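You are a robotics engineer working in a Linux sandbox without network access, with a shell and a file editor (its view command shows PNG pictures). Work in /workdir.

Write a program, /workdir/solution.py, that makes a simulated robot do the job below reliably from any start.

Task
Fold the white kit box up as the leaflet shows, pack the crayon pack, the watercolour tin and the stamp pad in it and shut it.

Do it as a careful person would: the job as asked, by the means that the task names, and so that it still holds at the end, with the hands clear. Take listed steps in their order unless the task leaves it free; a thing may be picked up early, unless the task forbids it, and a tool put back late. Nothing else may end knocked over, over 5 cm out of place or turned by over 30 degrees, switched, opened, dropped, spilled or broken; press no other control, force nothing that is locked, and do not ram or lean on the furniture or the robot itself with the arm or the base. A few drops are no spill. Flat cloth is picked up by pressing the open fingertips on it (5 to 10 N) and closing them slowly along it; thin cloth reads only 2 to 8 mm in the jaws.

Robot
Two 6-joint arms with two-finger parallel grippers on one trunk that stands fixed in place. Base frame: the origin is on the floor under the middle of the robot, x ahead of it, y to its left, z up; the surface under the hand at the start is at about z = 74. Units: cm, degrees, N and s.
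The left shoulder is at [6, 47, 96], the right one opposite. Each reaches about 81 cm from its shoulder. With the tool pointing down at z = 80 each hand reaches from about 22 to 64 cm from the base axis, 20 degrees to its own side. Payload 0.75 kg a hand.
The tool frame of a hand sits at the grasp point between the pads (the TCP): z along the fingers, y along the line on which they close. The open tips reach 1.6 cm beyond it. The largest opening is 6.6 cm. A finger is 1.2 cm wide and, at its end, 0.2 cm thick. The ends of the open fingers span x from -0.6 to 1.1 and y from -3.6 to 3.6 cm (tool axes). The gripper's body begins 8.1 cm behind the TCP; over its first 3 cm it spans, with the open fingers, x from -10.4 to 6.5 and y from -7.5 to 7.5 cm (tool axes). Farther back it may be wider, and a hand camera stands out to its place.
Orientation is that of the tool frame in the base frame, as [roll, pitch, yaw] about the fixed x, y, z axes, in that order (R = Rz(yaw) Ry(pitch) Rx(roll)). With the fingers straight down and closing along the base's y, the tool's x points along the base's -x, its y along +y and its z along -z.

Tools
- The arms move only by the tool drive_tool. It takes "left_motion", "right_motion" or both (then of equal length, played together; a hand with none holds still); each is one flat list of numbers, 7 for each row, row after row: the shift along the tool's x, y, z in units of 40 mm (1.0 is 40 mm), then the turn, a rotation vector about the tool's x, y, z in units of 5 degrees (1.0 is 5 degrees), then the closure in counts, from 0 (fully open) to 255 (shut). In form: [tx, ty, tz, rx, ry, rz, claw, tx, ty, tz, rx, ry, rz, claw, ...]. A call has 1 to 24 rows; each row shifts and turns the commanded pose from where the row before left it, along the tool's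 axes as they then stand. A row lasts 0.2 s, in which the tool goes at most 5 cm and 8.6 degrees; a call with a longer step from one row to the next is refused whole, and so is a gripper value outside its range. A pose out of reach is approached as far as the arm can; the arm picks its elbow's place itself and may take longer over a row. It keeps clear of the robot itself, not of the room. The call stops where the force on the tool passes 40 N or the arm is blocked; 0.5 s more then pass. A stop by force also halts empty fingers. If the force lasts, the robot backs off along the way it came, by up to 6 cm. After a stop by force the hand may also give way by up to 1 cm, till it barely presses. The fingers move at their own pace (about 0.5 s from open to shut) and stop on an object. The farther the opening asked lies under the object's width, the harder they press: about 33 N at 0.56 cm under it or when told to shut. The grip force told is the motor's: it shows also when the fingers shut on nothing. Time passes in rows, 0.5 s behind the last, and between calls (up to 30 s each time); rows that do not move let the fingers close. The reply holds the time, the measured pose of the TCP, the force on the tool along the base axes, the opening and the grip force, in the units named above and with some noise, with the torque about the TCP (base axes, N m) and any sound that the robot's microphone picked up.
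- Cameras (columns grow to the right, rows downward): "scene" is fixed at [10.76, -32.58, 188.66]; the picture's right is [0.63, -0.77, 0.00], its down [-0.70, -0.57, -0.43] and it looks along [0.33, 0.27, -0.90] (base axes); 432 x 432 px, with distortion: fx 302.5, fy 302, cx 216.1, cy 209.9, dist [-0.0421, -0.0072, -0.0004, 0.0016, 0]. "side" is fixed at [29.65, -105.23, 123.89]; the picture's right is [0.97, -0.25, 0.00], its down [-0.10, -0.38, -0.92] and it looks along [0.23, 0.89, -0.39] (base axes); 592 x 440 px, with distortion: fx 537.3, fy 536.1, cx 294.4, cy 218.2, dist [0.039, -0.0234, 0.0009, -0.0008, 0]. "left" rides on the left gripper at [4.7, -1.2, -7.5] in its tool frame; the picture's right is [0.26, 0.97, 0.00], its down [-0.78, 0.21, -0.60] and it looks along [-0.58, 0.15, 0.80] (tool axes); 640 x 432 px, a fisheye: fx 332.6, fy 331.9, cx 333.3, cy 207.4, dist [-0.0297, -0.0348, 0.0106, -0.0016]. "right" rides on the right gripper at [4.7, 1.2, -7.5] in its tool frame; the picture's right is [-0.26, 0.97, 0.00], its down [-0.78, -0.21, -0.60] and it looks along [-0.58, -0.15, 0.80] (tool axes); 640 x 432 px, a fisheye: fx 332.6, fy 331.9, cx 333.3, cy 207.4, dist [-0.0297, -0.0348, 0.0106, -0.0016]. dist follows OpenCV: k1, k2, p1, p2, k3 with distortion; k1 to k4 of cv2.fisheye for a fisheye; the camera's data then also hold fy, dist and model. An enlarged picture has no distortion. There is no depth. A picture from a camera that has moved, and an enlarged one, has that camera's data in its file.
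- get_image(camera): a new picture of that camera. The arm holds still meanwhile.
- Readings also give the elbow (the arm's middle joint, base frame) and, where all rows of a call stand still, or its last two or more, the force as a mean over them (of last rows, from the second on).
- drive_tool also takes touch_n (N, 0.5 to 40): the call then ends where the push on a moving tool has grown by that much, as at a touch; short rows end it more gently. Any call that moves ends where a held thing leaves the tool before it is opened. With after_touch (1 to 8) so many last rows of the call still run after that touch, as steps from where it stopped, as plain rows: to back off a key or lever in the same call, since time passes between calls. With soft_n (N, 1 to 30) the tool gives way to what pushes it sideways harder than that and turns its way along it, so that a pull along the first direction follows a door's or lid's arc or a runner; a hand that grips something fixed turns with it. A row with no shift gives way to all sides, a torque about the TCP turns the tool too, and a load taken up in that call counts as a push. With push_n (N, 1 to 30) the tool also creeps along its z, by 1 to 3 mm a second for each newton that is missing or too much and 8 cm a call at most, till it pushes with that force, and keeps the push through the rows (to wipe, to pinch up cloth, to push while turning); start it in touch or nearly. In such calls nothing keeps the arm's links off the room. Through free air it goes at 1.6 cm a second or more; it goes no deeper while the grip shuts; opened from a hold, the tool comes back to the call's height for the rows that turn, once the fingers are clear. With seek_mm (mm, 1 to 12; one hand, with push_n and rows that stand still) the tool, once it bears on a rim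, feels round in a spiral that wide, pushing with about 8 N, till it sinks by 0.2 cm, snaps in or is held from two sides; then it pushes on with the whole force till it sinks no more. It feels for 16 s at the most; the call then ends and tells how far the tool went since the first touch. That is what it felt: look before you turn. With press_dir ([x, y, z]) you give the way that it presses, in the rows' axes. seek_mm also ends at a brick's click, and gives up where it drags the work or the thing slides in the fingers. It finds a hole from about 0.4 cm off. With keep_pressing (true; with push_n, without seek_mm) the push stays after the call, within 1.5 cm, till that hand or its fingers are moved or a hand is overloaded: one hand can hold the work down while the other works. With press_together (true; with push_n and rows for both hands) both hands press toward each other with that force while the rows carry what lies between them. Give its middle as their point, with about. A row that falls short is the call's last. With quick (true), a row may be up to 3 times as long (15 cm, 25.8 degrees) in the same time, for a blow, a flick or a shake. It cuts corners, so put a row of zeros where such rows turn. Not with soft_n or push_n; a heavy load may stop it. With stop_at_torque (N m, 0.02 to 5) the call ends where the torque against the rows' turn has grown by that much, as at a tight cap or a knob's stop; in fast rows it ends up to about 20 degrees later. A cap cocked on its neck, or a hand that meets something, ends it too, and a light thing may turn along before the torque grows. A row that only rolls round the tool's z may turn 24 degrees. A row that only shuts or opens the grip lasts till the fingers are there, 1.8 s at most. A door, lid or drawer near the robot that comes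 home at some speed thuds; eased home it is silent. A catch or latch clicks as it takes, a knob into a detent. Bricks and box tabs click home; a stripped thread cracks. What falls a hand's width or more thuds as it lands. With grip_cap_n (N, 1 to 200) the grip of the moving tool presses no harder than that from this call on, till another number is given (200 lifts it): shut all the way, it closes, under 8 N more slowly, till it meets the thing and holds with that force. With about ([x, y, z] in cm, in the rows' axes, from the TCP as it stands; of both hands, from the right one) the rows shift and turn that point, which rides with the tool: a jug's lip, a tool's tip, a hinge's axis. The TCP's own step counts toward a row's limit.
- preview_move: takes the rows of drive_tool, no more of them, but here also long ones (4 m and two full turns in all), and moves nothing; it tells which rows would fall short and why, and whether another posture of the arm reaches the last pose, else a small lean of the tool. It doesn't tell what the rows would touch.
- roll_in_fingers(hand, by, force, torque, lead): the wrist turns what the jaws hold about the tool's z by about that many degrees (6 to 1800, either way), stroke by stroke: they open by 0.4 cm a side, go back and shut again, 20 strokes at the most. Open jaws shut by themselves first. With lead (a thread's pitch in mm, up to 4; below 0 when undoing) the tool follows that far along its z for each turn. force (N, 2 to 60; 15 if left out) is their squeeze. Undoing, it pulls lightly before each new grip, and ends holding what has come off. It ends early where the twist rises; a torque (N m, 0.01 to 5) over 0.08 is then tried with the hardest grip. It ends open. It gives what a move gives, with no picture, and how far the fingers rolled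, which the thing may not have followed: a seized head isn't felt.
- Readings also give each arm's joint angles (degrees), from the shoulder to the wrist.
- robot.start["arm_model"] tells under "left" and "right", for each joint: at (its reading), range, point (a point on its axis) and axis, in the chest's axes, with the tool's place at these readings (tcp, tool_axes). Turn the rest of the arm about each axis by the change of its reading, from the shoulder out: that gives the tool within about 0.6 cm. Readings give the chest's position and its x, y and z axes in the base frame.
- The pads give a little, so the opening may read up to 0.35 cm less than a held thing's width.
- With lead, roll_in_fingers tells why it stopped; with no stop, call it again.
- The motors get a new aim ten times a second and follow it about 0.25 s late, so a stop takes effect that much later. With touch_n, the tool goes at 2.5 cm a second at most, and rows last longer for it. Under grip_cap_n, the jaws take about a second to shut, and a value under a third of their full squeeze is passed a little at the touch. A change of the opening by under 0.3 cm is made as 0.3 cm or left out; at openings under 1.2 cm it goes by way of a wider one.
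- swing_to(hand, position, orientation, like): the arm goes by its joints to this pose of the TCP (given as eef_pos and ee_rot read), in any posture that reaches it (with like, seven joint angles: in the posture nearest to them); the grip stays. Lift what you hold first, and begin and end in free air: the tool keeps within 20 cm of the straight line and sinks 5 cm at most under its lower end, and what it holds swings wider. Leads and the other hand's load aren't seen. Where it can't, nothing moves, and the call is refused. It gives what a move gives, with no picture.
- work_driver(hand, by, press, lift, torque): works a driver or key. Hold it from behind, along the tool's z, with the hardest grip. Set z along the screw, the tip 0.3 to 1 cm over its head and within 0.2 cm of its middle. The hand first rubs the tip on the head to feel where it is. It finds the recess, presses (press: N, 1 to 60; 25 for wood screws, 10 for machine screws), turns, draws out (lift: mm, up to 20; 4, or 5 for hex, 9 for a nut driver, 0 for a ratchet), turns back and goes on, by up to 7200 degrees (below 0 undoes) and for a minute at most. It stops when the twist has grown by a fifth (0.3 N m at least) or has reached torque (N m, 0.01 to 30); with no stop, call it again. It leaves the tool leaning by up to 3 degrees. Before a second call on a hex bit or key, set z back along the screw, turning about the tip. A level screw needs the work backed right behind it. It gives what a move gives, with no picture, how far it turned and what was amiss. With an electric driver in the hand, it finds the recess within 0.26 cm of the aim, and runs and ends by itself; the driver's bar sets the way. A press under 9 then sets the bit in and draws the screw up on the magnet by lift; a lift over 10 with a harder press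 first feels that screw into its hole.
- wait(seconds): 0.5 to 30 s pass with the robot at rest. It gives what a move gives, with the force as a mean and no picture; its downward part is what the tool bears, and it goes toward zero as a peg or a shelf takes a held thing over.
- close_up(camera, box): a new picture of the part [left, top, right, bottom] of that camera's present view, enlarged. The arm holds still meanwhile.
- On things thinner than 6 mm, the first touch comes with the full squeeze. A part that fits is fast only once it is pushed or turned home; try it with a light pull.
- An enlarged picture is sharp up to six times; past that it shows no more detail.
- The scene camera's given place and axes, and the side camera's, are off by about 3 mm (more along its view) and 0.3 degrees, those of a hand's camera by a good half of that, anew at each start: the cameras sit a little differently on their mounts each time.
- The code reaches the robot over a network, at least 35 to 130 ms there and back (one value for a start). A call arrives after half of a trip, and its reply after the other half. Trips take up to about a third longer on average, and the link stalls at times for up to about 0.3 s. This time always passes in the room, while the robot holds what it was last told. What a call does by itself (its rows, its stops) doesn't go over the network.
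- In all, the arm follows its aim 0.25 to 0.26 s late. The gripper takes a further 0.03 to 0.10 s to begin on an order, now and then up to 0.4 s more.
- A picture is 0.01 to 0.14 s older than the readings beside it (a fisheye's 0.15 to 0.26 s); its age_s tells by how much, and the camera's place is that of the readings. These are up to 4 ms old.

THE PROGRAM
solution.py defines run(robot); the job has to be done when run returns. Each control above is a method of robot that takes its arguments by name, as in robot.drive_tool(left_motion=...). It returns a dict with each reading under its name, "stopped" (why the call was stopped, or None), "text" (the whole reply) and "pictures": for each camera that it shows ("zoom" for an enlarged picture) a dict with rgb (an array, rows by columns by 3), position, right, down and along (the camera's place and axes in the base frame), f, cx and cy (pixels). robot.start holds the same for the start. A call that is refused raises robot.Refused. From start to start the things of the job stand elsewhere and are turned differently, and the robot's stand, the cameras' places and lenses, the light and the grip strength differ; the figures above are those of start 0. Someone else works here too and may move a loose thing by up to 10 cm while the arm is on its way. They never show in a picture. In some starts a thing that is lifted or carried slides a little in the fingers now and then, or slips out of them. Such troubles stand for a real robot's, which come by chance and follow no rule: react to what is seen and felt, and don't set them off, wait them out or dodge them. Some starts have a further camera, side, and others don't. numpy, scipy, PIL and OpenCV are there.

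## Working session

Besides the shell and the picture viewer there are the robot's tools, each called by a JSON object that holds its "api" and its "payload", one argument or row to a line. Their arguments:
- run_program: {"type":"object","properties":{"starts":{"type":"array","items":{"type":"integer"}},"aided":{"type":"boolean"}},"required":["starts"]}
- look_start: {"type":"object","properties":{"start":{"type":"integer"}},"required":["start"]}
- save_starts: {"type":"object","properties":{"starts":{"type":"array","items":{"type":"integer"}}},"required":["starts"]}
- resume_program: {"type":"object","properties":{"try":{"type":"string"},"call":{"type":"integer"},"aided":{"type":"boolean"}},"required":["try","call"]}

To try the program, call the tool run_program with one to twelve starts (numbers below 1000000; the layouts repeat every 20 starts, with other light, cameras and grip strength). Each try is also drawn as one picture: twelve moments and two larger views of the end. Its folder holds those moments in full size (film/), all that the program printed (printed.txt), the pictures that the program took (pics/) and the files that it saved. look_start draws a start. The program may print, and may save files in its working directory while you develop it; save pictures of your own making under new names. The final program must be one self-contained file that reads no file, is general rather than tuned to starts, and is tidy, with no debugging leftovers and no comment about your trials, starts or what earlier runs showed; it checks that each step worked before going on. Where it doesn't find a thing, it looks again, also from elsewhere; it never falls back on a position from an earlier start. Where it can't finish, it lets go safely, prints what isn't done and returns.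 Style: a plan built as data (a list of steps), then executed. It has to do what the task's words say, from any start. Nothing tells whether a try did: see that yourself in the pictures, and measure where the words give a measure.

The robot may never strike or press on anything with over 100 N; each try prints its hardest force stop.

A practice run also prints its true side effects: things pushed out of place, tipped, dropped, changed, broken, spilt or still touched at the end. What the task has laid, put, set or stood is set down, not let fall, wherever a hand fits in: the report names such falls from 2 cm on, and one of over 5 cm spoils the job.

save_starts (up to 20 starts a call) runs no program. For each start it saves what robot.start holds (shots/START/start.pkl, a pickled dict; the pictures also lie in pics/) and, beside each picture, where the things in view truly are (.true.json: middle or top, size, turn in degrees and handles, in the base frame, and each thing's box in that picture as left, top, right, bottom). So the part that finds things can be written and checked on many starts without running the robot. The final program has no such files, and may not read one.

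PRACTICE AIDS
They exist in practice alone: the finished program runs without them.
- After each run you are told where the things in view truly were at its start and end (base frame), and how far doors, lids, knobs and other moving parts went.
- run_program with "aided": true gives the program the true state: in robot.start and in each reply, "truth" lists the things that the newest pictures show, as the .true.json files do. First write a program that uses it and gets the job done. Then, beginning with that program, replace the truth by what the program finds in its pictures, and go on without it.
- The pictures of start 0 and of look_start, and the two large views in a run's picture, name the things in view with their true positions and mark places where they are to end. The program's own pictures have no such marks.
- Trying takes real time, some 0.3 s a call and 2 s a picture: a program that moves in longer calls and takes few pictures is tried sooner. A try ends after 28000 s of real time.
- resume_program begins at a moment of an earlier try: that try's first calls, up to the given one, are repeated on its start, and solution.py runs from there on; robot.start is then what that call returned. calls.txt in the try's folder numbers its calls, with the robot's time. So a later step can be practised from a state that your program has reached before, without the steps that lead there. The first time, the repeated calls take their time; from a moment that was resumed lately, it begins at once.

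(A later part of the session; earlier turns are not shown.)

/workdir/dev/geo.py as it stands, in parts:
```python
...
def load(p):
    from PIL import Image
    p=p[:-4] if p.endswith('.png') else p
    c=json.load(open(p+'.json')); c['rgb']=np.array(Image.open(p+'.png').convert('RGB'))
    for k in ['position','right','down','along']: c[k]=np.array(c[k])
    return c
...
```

View /workdir/tmp/a.png

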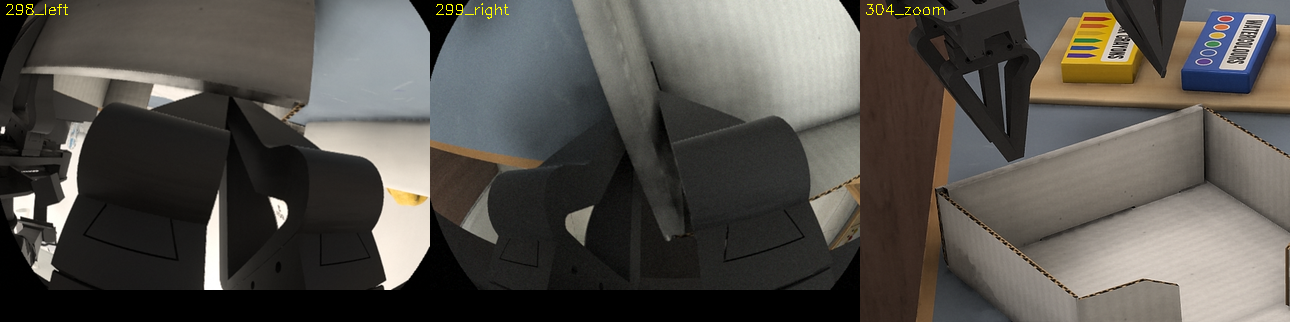

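```bash
cd /workdir
python3 -c "
import json
for t in json.load(open('shots/4/pics/000_scene.true.json'))['things']:
    if 'inside' in t['name'] or 'pad' in t['name'] or t['name']=='white kit box' or 'flap' in t['name']: print(t)
"; cat tmp/t3.py | head -40
```

```text
{'name': 'white kit box', 'centre': [39.1, -1.5, 74.1], 'size': [18.8, 16.3, 0.3], 'yaw': -159.0, 'tilt': 0, 'foot_top_z': [74.0, 74.3], 'box': [193, 193, 254, 255]}
{'name': 'white kit box inside', 'top': [39.1, -1.6, 74.3], 'size': [16.1, 12.6], 'yaw': -159.0}
{'name': 'stamp pad', 'centre': [54.6, 29.9, 75.5], 'size': [7.8, 5.2, 1.8], 'yaw': -99.0, 'tilt': 0, 'foot_top_z': [74.6, 76.4], 'box': [129, 174, 153, 191]}
import sys; sys.path.insert(0,'/workdir/dev')
from opt import *
from steps import ear,span
def P(x,**a): return M.flat(*x,N=80,F=80,top=5,inner=50,**a)
def pair(S,tag,kl,kr,cl,cr,sl,sr,A,B,C):
    a=lambda v:{kl:v,kr:v}; ms=[P(A)]+span(P(A),P(B,**a(140)),8)+span(P(B,**a(140)),P(C,**a(84)),4)
    for m in(ms[0],ms[8],ms[-1]): blank(S,m)
    L=[ear(ms[0],kl,0,cl,sl,6)]+[ear(m,kl,255,cl,sl) for m in ms]+[ear(ms[-1],kl,0,cl,sl,6)]
    R=[ear(ms[0],kr,0,cr,sr,6)]+[ear(m,kr,255,cr,sr) for m in ms]+[ear(ms[-1],kr,0,cr,sr,6)]
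    arm(S,tag+'L','left',L); arm(S,tag+'R','right',R)
    for i in(5,7,9): put(S,tag+'hands',clearance((*L[i][:2],0),(*R[i][:2],0))[0]/2.5)
def f(x,c):
    S={}; A,B,C,D=x[0:3],x[3:6],x[6:9],x[9:12]
    pair(S,'1','Ff','Nb',c[0],c[1],x[12],x[13],A,B,C); pair(S,'2','Nf','Fb',c[2],c[3],x[14],x[15],C,D,D); return S
for c in eval(sys.argv[1]):
    print(c,end=' '); search(lambda x:f(x,c),[33,-10,-25]*4+[-25]*4,[44,2,30]*4+[25]*4,500,x0=[34.5,-3,25,34.5,-1,20,34.5,1,0,37,-6,-10,0,0,0,0])
```

```bash
cd /workdir; ls; ls dev tmp | head -80; wc -l dev/*.py
```

```text
dev
m.sh
o.sh
pics
runs
shots
solution.py
start0
tmp
v.sh
dev:
__pycache__
box.py
ctl.py
dry.py
fitk.py
geo.py
lib0.py
mont.py
opt.py
rect.py
steps.py

tmp:
a.png
b.png
log.pkl
o1
o2
out.txt
scenes0.png
scenes1.png
t1.py
t2.py
t3.py
t4.py
   82 dev/box.py
  258 dev/ctl.py
   33 dev/dry.py
   23 dev/fitk.py
   75 dev/geo.py
   21 dev/lib0.py
   15 dev/mont.py
   34 dev/opt.py
   14 dev/rect.py
  131 dev/steps.py
  686 total
```

```bash
cd /workdir; cat dev/box.py; cat dev/geo.py
```

```text
import numpy as np
from geo import *
def _sym(half): return [(u,v) for u,v in half]+[(-u,v) for u,v in half[::-1]]
EAR=[(9.65,7.82),(14.6,7.82),(14.6,11.7),(13.5,13.7),(9.65,13.7)]
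WING=[(8.95,-14.1),(11.6,-15.6),(13.55,-19.0),(13.55,-26.5),(8.95,-28.1)]
PAN={'base':(None,(0,0),(1,0),_sym([(9.4,-8.15),(9.4,8.15)])),
 'front':('base',(0,8.15),(1,0),_sym([(9.4,8.15),(9.4,13.46)])),
 'top':('front',(0,13.46),(1,0),_sym([(9.1,13.46),(9.1,14.12)])),
 'inner':('top',(0,14.12),(1,0),_sym([(9.1,14.12),(8.9,19.1)])),
 'back':('base',(0,-8.15),(-1,0),_sym([(9.3,-8.15),(9.3,-13.47)])),
 'lid':('back',(0,-13.47),(-1,0),_sym([(8.95,-13.47),(8.95,-28.75)])),
 'flap':('lid',(0,-28.75),(-1,0),_sym([(8.6,-28.75),(7.3,-33.4)]))}
for n,s in(('N',-1),('F',1)):
    PAN[n]=('base',(9.4*s,0),(0,-s),[(9.4*s,-7.85),(14.72*s,-7.85),(14.72*s,7.85),(9.4*s,7.85)])
    PAN[n+'f']=(n,(0,7.82),(1,0),[(u*s,v) for u,v in EAR])
    PAN[n+'b']=(n,(0,-7.82),(-1,0),[(u*s,-v) for u,v in EAR])
    PAN[n+'w']=('lid',(8.95*s,0),(0,-s),[(u*s,v) for u,v in WING])
TRUTH={'right side':('N',(-12.06,0),(-9.4,0)),'left side':('F',(12.06,0),(9.4,0)),'right front ear':('Nf',(-12.05,10.76),(-12.12,7.82)),'right back ear':('Nb',(-12.05,-10.76),(-12.12,-7.82)),
 'left front ear':('Ff',(12.05,10.76),(12.12,7.82)),'left back ear':('Fb',(12.05,-10.76),(12.12,-7.82)),'front wall':('front',(0,10.82),(0,8.15)),'wall top':('top',(0,13.8),(0,13.46)),
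 'inner wall':('inner',(0,16.74),(0,14.12)),'back wall':('back',(0,-10.82),(0,-8.15)),'lid':('lid',(0,-21.14),(0,-13.47)),'right lid wing':('Nw',(-11,-21.47),(-8.95,-21.15)),'left lid wing':('Fw',(11,-21.47),(8.95,-21.15))}
class M:
    """box state: o (middle of the base, mid thickness), B, angles"""
    def __init__(s,o,B,a=None): s.o=np.array(o,float); s.B=B; s.a=dict(a or {})
    @staticmethod
    def flat(x,y,th,**a): return M([x,y,74.14],rot(Z,th),a)
    def w(s,**a): return M(s.o,s.B,{**s.a,**a})
    @property
    def th(s): return np.degrees(np.arctan2(s.B[1,0],s.B[0,0]))
    def T(s,k):
        par,pv,ax,_=PAN[k]
        if par is None: return s.B,s.o
        R,t=s.T(par); H=rot([*ax,0],s.a.get(k,0)); pv=np.array([*pv,0.])
        return R@H,t+R@(pv-H@pv)
    def pt(s,k,u,v,z=0): R,t=s.T(k); return t+R@np.array([u,v,z],float)
    def __call__(s,u,v,z=0): return s.o+s.B@np.array([u,v,z],float)
    def d(s,u,v,z): return s.B@np.array([u,v,z],float)
    def loc(s,P,k='base'): R,t=s.T(k); return (np.array(P)-t)@R
    def poly(s,k): R,t=s.T(k); return np.array([[u,v,0] for u,v in PAN[k][3]])@R.T+t
    def cloud(s,k): R,t=s.T(k); return CLOUD[k]@R.T+t
    def moved(s,R,about,d=(0,0,0)): return M(about+R@(s.o-about)+d,R@s.B,s.a)
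    def brief(s,o):
        if o is None: return str(s)
        return f"o {np.round(s.o,1)} th {s.th:.0f} up {np.round(np.degrees(np.arcsin(s.B[2,:2])))} "+' '.join(f'{k}={v:.0f}' for k,v in s.a.items() if abs(v-o.a.get(k,0))>0.9)
    def __str__(s):
        return f"o {np.round(s.o,1)} th {s.th:.1f} up {np.round(np.degrees(np.arcsin(s.B[2,:2])))} "+' '.join(f'{k}={v:.0f}' for k,v in s.a.items() if abs(v)>0.9)
def _cloud(p,step=0.8):
    p=np.array(p,np.float32); out=[]
    for a,b in zip(p,np.roll(p,-1,0)): out+=list(a+(b-a)*np.linspace(0,1,int(np.linalg.norm(b-a)/step)+2)[:-1,None])
    for u in np.arange(p[:,0].min()+.7,p[:,0].max(),1.4):
        for v in np.arange(p[:,1].min()+.7,p[:,1].max(),1.4):
            if cv2.pointPolygonTest(p,(float(u),float(v)),False)>0: out.append((u,v))
    return np.array([[u,v,0] for u,v in out],float)
CLOUD={k:_cloud(v[3]) for k,v in PAN.items()}
def from_truth(truth,fresh):
    a={}
    for n,t in truth.items():
        if 'now' in t: a[TRUTH[n][0] if n in TRUTH else 'flap']=t['now']
    m=M([0,0,0],np.eye(3),a); A=[];Bp=[]
    def chain(k): return k=='base' or (any(TRUTH.get(n,[0])[0]==k for n in fresh) and chain(PAN[k][0]))
    for n in fresh:
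        t=truth[n]
        if n=='white kit box' and 'centre' in t and t.get('size',[0,0,0])[2]<0.5: A.append(np.zeros(3)); Bp.append(t['centre'])
        if n in TRUTH:
            k,ce,pv=TRUTH[n]
            if chain(PAN[k][0]) and 'pivot' in t: A.append(m.pt(k,*pv)); Bp.append(t['pivot'])
            if chain(k) and 'centre' in t: A.append(m.pt(k,*ce)); Bp.append(t['centre'])
    A=np.array(A);Bp=np.array(Bp,float)
    R=Rot.align_vectors(Bp-Bp.mean(0),A-A.mean(0))[0].as_matrix(); o=Bp.mean(0)-R@A.mean(0)
    res=np.abs(A@R.T+o-Bp).max()
    if res>0.25: print('  truth residual',res)
    return M(o,R,a)
def box_gap(m,h,p,R,g,skip=()):
    """smallest distance hand <-> panels"""
    best=(99,)
    for k in PAN:
        if k in skip: continue
        d=pts_to_hand(m.cloud(k),h,p,R,width(g)); best=min(best,(round(min(d),1),k,PARTS[int(np.argmin(d))]))
    return best
def room_gap(h,p,R,g,edge=24.3):
    P=hand_pts(h,p,R,width(g))
    def bx(lo,hi): return np.maximum(np.array(lo)-P,P-np.array(hi)).max(1).min()
    return min((round(bx([edge,-64,70],[110,55,74]),1),'table'),(round(bx([-40,-70,81.5],[18,70,83.3]),1),'platform'),(round(bx([64,-18,74],[90,20,85]),1),'tub'),(round(bx([63,-60,74],[90,-17,98]),1),'leaflet'))
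import numpy as np, cv2, json
from scipy.spatial.transform import Rotation as Rot
from scipy.spatial import ConvexHull
def rot(axis,deg):
    a=np.asarray(axis,float); return Rot.from_rotvec(a/np.linalg.norm(a)*np.radians(deg)).as_matrix()
X,Y,Z=np.eye(3)
def rpy(r): return Rot.from_euler('xyz',r,degrees=True).as_matrix()
SH={'left':np.array([6,47,96.]),'right':np.array([6,-47,96.])}
L1,OFF,L2,L3=30.594,11.31,30.0,20.0
def fk(h,q):
    s=1 if h=='right' else -1
    q1,q2,q4,q5,q6,q7=q
    R=rot(Z,s*q1); e=SH[h]+R@rot(Y,q2+OFF)@Z*L1
    R=R@rot(Y,q2+q4); w=e+R@Z*L2
    R=R@rot(Z,s*q5)@rot(Y,q6)@rot(Z,s*q7)
    return w+R@Z*L3,R,e,w
def ik(h,p,R,near=None):
    s=1 if h=='right' else -1
    w=p-R[:,2]*L3-SH[h]; hd=np.degrees(np.arctan2(w[1],w[0])); r=np.hypot(w[0],w[1]); d=np.linalg.norm(w)
    c=(d*d-L1*L1-L2*L2)/(2*L1*L2)
    if c>1: return None
    b=np.arccos(c); a=np.arctan2(r,w[2])-np.arctan2(L2*np.sin(b),L1+L2*np.cos(b))
    q2=np.degrees(a)-OFF; q4=np.degrees(b)+OFF
    M=(rot(Z,hd)@rot(Y,q2+q4)).T@R
    q6=np.degrees(np.arccos(np.clip(M[2,2],-1,1))); q5=np.degrees(np.arctan2(M[1,2],M[0,2])); q7=np.degrees(np.arctan2(M[2,1],-M[2,0]))
    wrap=lambda a:(a+180)%360-180
    sols=[np.array([s*hd,q2,q4,s*q5,q6,s*q7]),np.array([s*hd,q2,q4,wrap(s*q5+180),-q6,wrap(s*q7+180)])]
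    if near is None: return sols[0]
    return min(sols,key=lambda q:np.abs(q-near).sum())
def box_pts(x,y,z): return np.array([[a,b,c] for a in x for b in y for c in z],float)
FING=np.array([[-0.2,0,1.6],[0.85,0,1.6],[-0.2,0.2,1.6],[0.85,0.2,1.6],
  [-2.6,0,-3.2],[-2.6,1.9,-3.2],[1.9,0,-3.2],[1.9,1.9,-3.2],
  [3.1,0.4,-5.0],[3.1,2.7,-5.0],[-3.7,0,-6.5],[-3.7,2.7,-6.5],[3.1,0.4,-6.5],[3.1,2.7,-6.5],
  [-3.7,0,-8.2],[-3.7,2.7,-8.2],[1.5,0,-8.2],[1.5,2.7,-8.2]])
def hand_parts(w,h='right'):
    a=FING+[0,w/2,0]; b=a*[1,-1,1]
    s=1 if h=='right' else -1
    return [a,b,box_pts([-3.2,1.6],[-7.5,7.5],[-7.2,-10.6]),box_pts([-2.4,2.4],[-2.2,2.2],[-10.6,-22]),
       box_pts([-11.2,-6.3],[-2.2,2.2],[-9.8,-14]),box_pts([3.9,6.4],[s*1.2-1.1,s*1.2+1.1],[-7.2,-9.6])]
def project(c,P):
    d=np.array(P,float)-np.array(c['position'])
    x=d@np.array(c['right']);y=d@np.array(c['down']);z=d@np.array(c['along'])
    k=c.get('dist'); f=c['f']; fy=c.get('fy',f)
    if k is None: a,b=x/z,y/z
    elif c['model']=='fisheye':
        r=np.hypot(x,y)+1e-9; t=np.arctan2(r,z); td=t*(1+k[0]*t**2+k[1]*t**4+k[2]*t**6+k[3]*t**8); a,b=x/r*td,y/r*td
    else:
        x,y=x/z,y/z; r2=x*x+y*y; g=1+k[0]*r2+k[1]*r2**2+k[4]*r2**3
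        a=x*g+2*k[2]*x*y+k[3]*(r2+2*x*x); b=y*g+k[2]*(r2+2*y*y)+2*k[3]*x*y
    return np.stack([a*f+c['cx'],b*fy+c['cy']],-1)
def load(p):
    from PIL import Image
    p=p[:-4] if p.endswith('.png') else p
    c=json.load(open(p+'.json')); c['rgb']=np.array(Image.open(p+'.png').convert('RGB'))
    for k in ['position','right','down','along']: c[k]=np.array(c[k])
    return c
_H={}
def hull(pts):
    H=ConvexHull(pts); E=set()
    for s in H.simplices:
        for i in range(3): E.add(tuple(sorted((s[i],s[(i+1)%3]))))
    S=[pts[a]+(pts[b]-pts[a])*t for a,b in E for t in np.linspace(0,1,max(2,int(np.linalg.norm(pts[a]-pts[b])/0.7)+1))]
    return np.unique(np.round(H.equations,5),axis=0),np.unique(np.round(S,2),axis=0)
def hand_hulls(w,h):
    k=(round(w,1),h)
    if k not in _H: _H[k]=[hull(p) for p in hand_parts(k[0],h)]
    return _H[k]
PARTS=['f+','f-','body','wrist','d405','cam']
def pts_to_hand(P,h,p,R,w):
    L=(P-p)@R; return [float((L@E[:,:3].T+E[:,3]).max(1).min()) for E,S in hand_hulls(w,h)]
def hand_pts(h,p,R,w): return np.vstack([S for E,S in hand_hulls(w,h)])@R.T+p
def clearance(L,Rr):
    a=pts_to_hand(hand_pts('right',*Rr),'left',*L); b=pts_to_hand(hand_pts('left',*L),'right',*Rr)
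    return round(min(min(a),min(b)),1),PARTS[int(np.argmin(a))],PARTS[int(np.argmin(b))]
def width(g): return 6.6*(1-g/255)
```

```bash
cd /workdir; cat dev/ctl.py
```

```text
import numpy as np, pickle, re, os
from geo import *
from box import *
TIP=np.array([0.3,0,1.6])
def unit(a): a=np.asarray(a,float); return a/np.linalg.norm(a)
def frame(z,y):
    z=unit(z); y=np.asarray(y,float); y=unit(y-z*(y@z)); return np.column_stack([np.cross(y,z),y,z])
def aim(heading,elev,roll=0):
    """tool pointing toward heading, elev below horizontal; roll 0: closing axis horizontal, big camera on top"""
    return rot(Z,heading)@rot(Y,90+elev)@rot(Z,roll)
LO=np.array([-175,-104,2,-175,-105,-175]); HI=np.array([175,70,178,175,126,175])
def runner(robot,main,state=None):
    import sys,traceback
    c=Ctl(robot,state); old=sys.stdout; sys.stdout=open('out.txt','w')
    try: main(c)
    except Exception: traceback.print_exc(file=sys.stdout)
    finally: c.save(); sys.stdout.close(); sys.stdout=old
class Ctl:
    def __init__(s,robot,state=None):
        s.robot=robot; s.r=robot.start; s.log=[]; s.n=0
        s.cams={k:v for k,v in robot.start.get('pictures',{}).items() if k in('scene','side')}
        s.cmd={h:s.meas(h) for h in('left','right')}; s.g={'left':0,'right':0}; s.truth={}
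        if state:
            d=pickle.load(open(state[0]+'/log.pkl','rb')); e=[x for x in d['log'] if x['n']<=state[1]][-1]
            s.cmd=e['cmd']; s.g=e['g']; s.cams=d['cams']; s.n=state[1]; s.truth=e['truth']; s.log=[x for x in d['log'] if x['n']<=state[1]]
        s.see(robot.start)
    def see(s,r):
        for t in r.get('truth',[]) or []: s.truth[t['name'].replace('white kit box ','')]=t
        if r.get('truth'): s.fresh=[t['name'].replace('white kit box ','') for t in r['truth']]
    def look(s,tag='',exp=None,cam='scene'):
        if exp is not None and type(s.robot).__name__=='Fake': return exp
        s.image(cam); m=from_truth(s.truth,s.fresh); print(f'[{s.n}]',tag,m.brief(getattr(s,'last',None))); s.last=m; return m
    def save(s): pickle.dump({'log':s.log,'cams':s.cams},open('log.pkl','wb'))
    def rec(s,r):
        s.n+=1; s.see(r)
        s.log.append({'n':s.n,'cmd':dict(s.cmd),'g':dict(s.g),'truth':dict(s.truth),'fresh':getattr(s,'fresh',[]),'r':{k:v for k,v in r.items() if k not in('pictures','truth')}})
    def meas(s,h): return np.array(s.r[h+'_eef_pos']),rpy(s.r[h+'_ee_rot'])
    def q(s,h): return np.array(s.r[h+'_joint angles'])[[0,1,3,4,5,6]]
    def tip(s,h,off=TIP): p,R=s.meas(h); return p+R@off
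    def rows(s,h,way,v,w):
        p,R=s.cmd[h]; g=s.g[h]; out=[]
        for k in way:
            p1,R1=np.array(k[0],float),k[1]; g1=k[2] if len(k)>2 and k[2] is not None else g
            rv=Rot.from_matrix(R.T@R1).as_rotvec()
            n=max(1,int(np.ceil(max(np.linalg.norm(p1-p)/v,np.degrees(np.linalg.norm(rv))/w)-1e-6)))
            for i in range(1,n+1): out.append((p+(p1-p)*i/n,R@Rot.from_rotvec(rv*i/n).as_matrix(),g1))
            p,R,g=p1,R1,g1
        return out
    def go(s,left=None,right=None,v=3.0,w=7.0,**kw):
        P={h:s.rows(h,x,v,w) for h,x in(('left',left),('right',right)) if x}
        n=max(len(x) for x in P.values())
        for h in P: P[h]+=[P[h][-1]]*(n-len(P[h]))
        for it in range(4):
            bad=set()
            for h in P:
                q=s.q(h)
                for i,(p1,R1,g) in enumerate(P[h]):
                    q1=ik(h,p1,R1,q)
                    if q1 is None: break
                    if np.abs(q1-q).max()>20 and i: bad.add(i)
                    q=q1
            if not bad: break
            for h in P:
                for i in sorted(bad,reverse=True):
                    a,b=P[h][i-1],P[h][i]
                    P[h].insert(i,((a[0]+b[0])/2,a[1]@Rot.from_rotvec(Rot.from_matrix(a[1].T@b[1]).as_rotvec()/2).as_matrix(),b[2]))
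            n=len(P[h])
        for h in P:
            q=s.q(h)
            for p1,R1,g in P[h]:
                q1=ik(h,p1,R1,q)
                if q1 is None or (q1<LO).any() or (q1>HI).any() or np.abs(q1-q).max()>45: raise RuntimeError(f'path {h} {np.round(p1,1)} {np.round(q)} -> {q1}')
                q=q1
        st=lambda h,i:(P[h][i][0],P[h][i][1],width(P[h][i][2])) if h in P else (*s.cmd[h],width(s.g[h]))
        cl=min(clearance(st('left',i),st('right',i)) for i in sorted(set(list(range(0,n,2))+[n-1])))
        if cl[0]<2: print('  CLOSE',s.n+1,cl)
        for h in P:
            rg=min(room_gap(h,*x) for x in P[h][::2]+P[h][-1:])
            if rg[0]<0.5 and rg[1]!='table' or rg[0]<-2: print('  CLOSE room',s.n+1,h,rg)
        for i in range(0,n,24):
            a={}; prev={}
            for h in P:
                p,R=s.cmd[h]; prev[h]=[(p,R,s.g[h])]+P[h][i:i+24]; rows=[]
                for p1,R1,g in P[h][i:i+24]:
                    rows+=list(R.T@(p1-p)/4)+list(Rot.from_matrix(R.T@R1).as_rotvec(degrees=True)/5)+[g]; p,R=p1,R1
                a[h+'_motion']=[float(x) for x in rows]
            r=s.robot.drive_tool(**a,**kw); s.r=r
            for h in P: s.cmd[h]=prev[h][-1][:2]; s.g[h]=prev[h][-1][2]
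            if r['stopped']:
                print('  STOP',r['stopped'][:110])
                m=re.search(r'row (\d+)',r['stopped'])
                for h in P:
                    k=min(int(m.group(1)),len(prev[h])-1) if m else len(prev[h])-1
                    a0,a1=prev[h][k-1],prev[h][k]; d=a1[0]-a0[0]; pm=s.meas(h)[0]
                    s.cmd[h]=(a0[0]+d*((pm-a0[0])@d)/(d@d) if d@d>1e-8 else a1[0],a1[1]); s.g[h]=a1[2]
                    if 'now the measured' in r['stopped']: s.cmd[h]=s.meas(h)
                for h in('left','right'):
                    if h not in P and 'now the measured' in r['stopped']:
                        if 'held thing left' in r['stopped']: P[h]=[(*s.cmd[h],s.g[h])]*n
                        s.cmd[h]=s.meas(h)
            extra=[l for l in r['text'].split('\n') if not re.match(r'(t:|left_|right_|chest|left joints|right joints|stopped|stops so far|$)',l)]
            if any(extra): print('  TXT',' | '.join(extra)[:300])
            s.rec(r)
            if 'out of reach' in r['text']: raise RuntimeError('reach')
            if r['stopped'] and 'held thing left' in r['stopped'] and i+k<n: return s.go(**{h:P[h][i+k:] for h in P},v=4.9,w=8.5,**kw)
            if r['stopped'] and 'held thing left' in r['stopped']: return s.go(**{h:P[h][-1:] for h in P},v=4.9,w=8.5,**kw)
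            if r['stopped']: return False
        return True
    def show(s,h,tag=''):
        p,R=s.meas(h); pc,Rc=s.cmd[h]
        print(f"[{s.n}] {tag} {h[0]} tip {np.round(s.tip(h),2)} err {np.round(p+R@TIP-pc-Rc@TIP,2)} F {s.r[h+'_force']} w {s.r[h+'_width']} q {np.round(s.q(h)).astype(int)}")
    def zoom(s,cam,P,half):
        c=s.cams[cam]; q=project(c,P); z=(np.array(P)-c['position'])@c['along']; h=half*c['f']/z
        H,W=c['rgb'].shape[:2]; hw=h*W/H
        r=s.robot.close_up(camera=cam,box=[int(max(0,q[0]-hw)),int(max(0,q[1]-h)),int(min(W,q[0]+hw)),int(min(H,q[1]+h))]); s.rec(r); return r['pictures']['zoom']
    def image(s,cam):
        r=s.robot.get_image(camera=cam); s.rec(r); return r['pictures'][cam]
    def wait(s,t): s.r=s.robot.wait(seconds=t); s.rec(s.r)
    def angles(s,tag=''):
        r=s.truth; b=r['white kit box']
        print(f'[{s.n}]',s.r['t'],tag,b['centre'],b['yaw'],b['tilt'],{k.replace('right ','N').replace('left ','F'):t['now'] for k,t in r.items() if 'now' in t and abs(t['now'])>0.9})
def at(P,R,g=None,off=TIP): return (np.array(P,float)-R@off,R,g)
np.set_printoptions(suppress=True,linewidth=200)
def shift(c,h,d,g=None,**kw):
    p,R=c.cmd[h]; return c.go(**{h:[(p+np.array(d,float),R,g)]},**kw)
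def settle(c,h,P,R,off=TIP,g=None,mask=(1,1,1),n=3,tol=0.12):
    c.go(**{h:[at(P,R,g,off)]})
    for i in range(n):
        e=(np.array(P)-c.tip(h,off))*mask
        if np.abs(e).max()<tol: break
        shift(c,h,e)
def land(c,h,off=TIP,extra=0.0,step=0.25,fz=7.0):
    """step down till the tip stops following"""
    zs=[c.tip(h,off)[2]]
    for i in range(24):
        shift(c,h,[0,0,-step]); zs.append(c.tip(h,off)[2])
        if zs[-2]-zs[-1]<0.35*step and c.r[h+'_force'][2]>fz: break
    print('  land',h,np.round(np.array(zs)-74,2),c.r[h+'_force'])
    if extra: shift(c,h,[0,0,-extra])
    return zs[-1]
def preview(c,h,way):
    p,R=c.cmd[h]; rows=[]
    for p1,R1,g in c.rows(h,way,30,60):
        rows+=list(R.T@(p1-p)/4)+list(Rot.from_matrix(R.T@R1).as_rotvec(degrees=True)/5)+[g]; p,R=p1,R1
    r=c.robot.preview_move(**{h+'_motion':[float(x) for x in rows]}); c.rec(r); return r['text']
class Box:
    def __init__(s,c):
        b=c.truth['white kit box']; s.th=(b['yaw']+360)%360-180; s.B=rot(Z,s.th); s.o=np.array(b['centre'][:2]+[74.0])
    def __call__(s,u,v,z): return s.o+s.B@np.array([u,v,z],float)
    def loc(s,P): return np.round((P-s.o)@s.B,2)
    def d(s,u,v,z): return s.B@np.array([u,v,z],float)
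def grip_frame(h,z,n,cam=None):
    """tool along z, closing along n; big camera (-x) toward cam"""
    R=frame(z,n)
    if cam is not None and -R[:,0]@cam<0: R=R@rot(Z,180)
    return R
def lowest(h,p,R,g): return round(hand_pts(h,p,R,width(g))[:,2].min()-74,1)
def press(c,tg,lag=1.6):
    """tg: hand -> (point on surface, R, off). Press so that the command lies `lag` under the tip."""
    c.go(**{h:[at(P+Z*2,R,None,o),at(P-Z*0.6,R,None,o)] for h,(P,R,o) in tg.items()},v=1.5)
    for i in range(3):
        d={h:lag-(c.meas(h)[0]-c.cmd[h][0])[2] for h in tg}
        if max(abs(x) for x in d.values())<0.2: break
        c.go(**{h:[(c.cmd[h][0]-Z*d[h],c.cmd[h][1])] for h in tg})
def both(c,tg,n=None,**kw):
    """move hands along straight lines in the same number of rows"""
    n=n or max(int(np.ceil(max(np.linalg.norm(t[0]-c.cmd[h][0])/kw.get('v',3),np.degrees(Rot.from_matrix(c.cmd[h][1].T@t[1]).magnitude())/7))) for h,t in tg.items())
    way={}
    for h,t in tg.items():
        p,R=c.cmd[h]; rv=Rot.from_matrix(R.T@t[1]).as_rotvec()
        way[h]=[(p+(t[0]-p)*i/n,R@Rot.from_rotvec(rv*i/n).as_matrix(),t[2] if len(t)>2 else None) for i in range(1,n+1)]
    kw['v']=4.9; return c.go(**way,w=8.5,**kw)
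class Pose(Box):
    def __init__(s,x,y,th): s.th=th; s.B=rot(Z,th); s.o=np.array([x,y,74.0])
def panels(c):
    for k,t in c.truth.items():
        if 'centre' in t and ('now' in t or k=='white kit box'): print('    ',k,t['centre'],t.get('now'),t.get('axis',t.get('tilt')))
def pinch(m,k,uv,out,g=255,skew=0,cam=1):
    """tool in the panel's plane, pointing against 'out' (flat coords), tips at uv; y along cam*normal"""
    R,t=m.T(k); z=R@rot(Z,skew)@np.array([-out[0],-out[1],0.])
    return at(m.pt(k,*uv),frame(z,R[:,2]*cam),g)
def drag(c,G):
    RL=aim(-40,78); RR=aim(40,80); a=(0,15.5,0.15); b=(0,-29.5,0.15); W=c.look()
    both(c,{'left':at(W(*a)+Z*8,RL,255),'right':at(W(*b)+Z*8,RR,255)})
    press(c,{'left':(W(*a),RL,TIP),'right':(W(*b),RR,TIP)},lag=1.25)
    c.show('left'); c.show('right')
    for i in range(6):
        W=c.look()
        print('   ',[(np.round(W.loc(c.tip(h)),1),c.r[h+'_force']) for h in('left','right')])
        d={h:(G(*W.loc(c.tip(h)))-c.tip(h))*[1,1,0] for h in('left','right')}
        if max(np.linalg.norm(x) for x in d.values())<0.4: break
        both(c,{h:(c.cmd[h][0]+d[h],c.cmd[h][1]) for h in d},v=1.5)
    both(c,{h:(c.meas(h)[0]-Z*0.5,c.cmd[h][1]) for h in d})
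    both(c,{h:(c.cmd[h][0]+Z*7,c.cmd[h][1]) for h in d}); return c.look('dragged')
def lift(c,hands,up=7):
    both(c,{h:(c.meas(h)[0]-Z*0.5,c.cmd[h][1]) for h in hands})
    both(c,{h:(c.cmd[h][0]+Z*up,c.cmd[h][1]) for h in hands})

def margins(h,way,q=None):
    """worst margins along a list of (p,R,g): joint limit, elbow bend, wrist bend, room"""
    out=[999,999,999,(99,)]; qs=[]
    for p,R,g in way:
        q=ik(h,p,R,q)
        if q is None: return None
        qs.append(q); out=[min(out[0],np.minimum(q-LO,HI-q).min()),min(out[1],q[2]-OFF),min(out[2],abs(q[4])),min(out[3],room_gap(h,p,R,g))]
    return [round(float(x)) for x in out[:3]]+[out[3],np.round(qs[0]).astype(int),np.round(qs[-1]).astype(int)]
def carry(c,h,m0,ms,**kw):
    """move the hand so that a rigidly held box goes from state m0 through the states ms (held panel k)"""
    k=kw.pop('k','base'); R0,t0=m0.T(k); p,R=c.cmd[h]; pl,Rl=(p-t0)@R0,R0.T@R
    c.go(**{h:[(m.T(k)[1]+m.T(k)[0]@pl,m.T(k)[0]@Rl) for m in ms]},**kw); return ms[-1]
def reach(c,h,T,n=2,tol=0.25):
    c.go(**{h:[T]})
    for i in range(n):
        e=T[0]-c.meas(h)[0]
        if np.abs(e).max()<tol: break
        shift(c,h,e)
def grip(c,h,g,**kw): p,R=c.cmd[h]; c.go(**{h:[(p,R,g)]*3},**kw); print(f'[{c.n}] grip',h,g,c.r[h+'_width'],c.r[h+'_force'])
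def where(c,h,m,k):
    R,t=m.T(k); p,Rm=c.meas(h); print(f'   {h} tip on {k}',np.round(m.loc(c.tip(h),k),1),'z',np.round(R.T@Rm[:,2],2),'y',np.round(R.T@Rm[:,1],2),'F',c.r[h+'_force'],'err',np.round(p-c.cmd[h][0],1))
def back(c,h,d,g=None,**kw): p,R=c.cmd[h]; c.go(**{h:[(p-R[:,2]*d,R,g)]},**kw)

def branches(h,p,R):
    q=ik(h,p,R)
    if q is None: return []
    wrap=lambda a:(a+180)%360-180
    return [x for x in(q,np.array([*q[:3],wrap(q[3]+180),-q[4],wrap(q[5]+180)])) if (x>LO).all() and (x<HI).all()]
def branch(h,way):
    """joint angles at way[0] from which the whole way can be followed best"""
    best=(-99,None)
    for q0 in branches(h,*way[0][:2]):
        q=q0; mg=99
        for w in way:
            q1=ik(h,w[0],w[1],q)
            if q1 is None or np.abs(q1-q).max()>170: mg=-50; break
            q=q1; mg=min(mg,np.minimum(q-LO,HI-q).min())
        mg=min(mg,20)+(q0[4]>0)*8*(mg>8)
        if mg>best[0]: best=(mg,q0)
    return best[1]
def gap(c,h,p,R,g,m):
    o='left' if h=='right' else 'right'; a=(p,R,width(g)); b=(*c.cmd[o],width(c.g[o]))
    return min(room_gap(h,p,R,g)[0],clearance(*((a,b) if h=='left' else (b,a)))[0],box_gap(m,h,p,R,g)[0] if m else 9,hand_pts(h,p,R,width(g))[:,2].min()-75 if p[1]>15 else 9)
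def travel(c,h,T,m=None,q1=None):
    """joint-space move through free air"""
    p1,R1,g=T; g=c.g[h] if g is None else g; p0,R0=c.cmd[h]; q0=ik(h,p0,R0,c.q(h))
    if q1 is None: q1=min(branches(h,p1,R1),key=lambda q:np.abs(q-q0).sum()+200*(q[4]*q0[4]<0))
    need=min(2.5,gap(c,h,p0,R0,g,m)-0.2,gap(c,h,p1,R1,g,m)-0.2); best=(-99,)
    for up in(0,5,10,16):
        qs=[q0]+([ik(h,p0+Z*max(up/2,p1[2]+up-p0[2]),R0,q0),ik(h,p1+Z*max(up/2,p0[2]+up-p1[2]),R1,q1)] if up else [])+[q1]
        qs=[q for q in qs if q is not None and (q>LO).all() and (q<HI).all()]; path=[]
        for a,b in zip(qs,qs[1:]):
            n=int(max(np.abs(b-a).max()/6,np.linalg.norm(fk(h,a)[0]-fk(h,b)[0])/3))+1
            path+=[a+(b-a)*(i+1)/n for i in range(n)]
        way=[(*fk(h,q)[:2],g) for q in path]; cl=min(gap(c,h,*w,m) for w in way[::2])
        if cl>best[0]: best=(cl,way,up)
        if cl>=need: break
    if best[0]<min(need,1.5): print('  CLOSE travel',c.n+1,h,best[0],need)
    if q0[4]*q1[4]<0: print('  CLOSE wrist flip',h,np.round(q0),np.round(q1))
    return c.go(**{h:best[1]},v=4.5,w=8.4)
```

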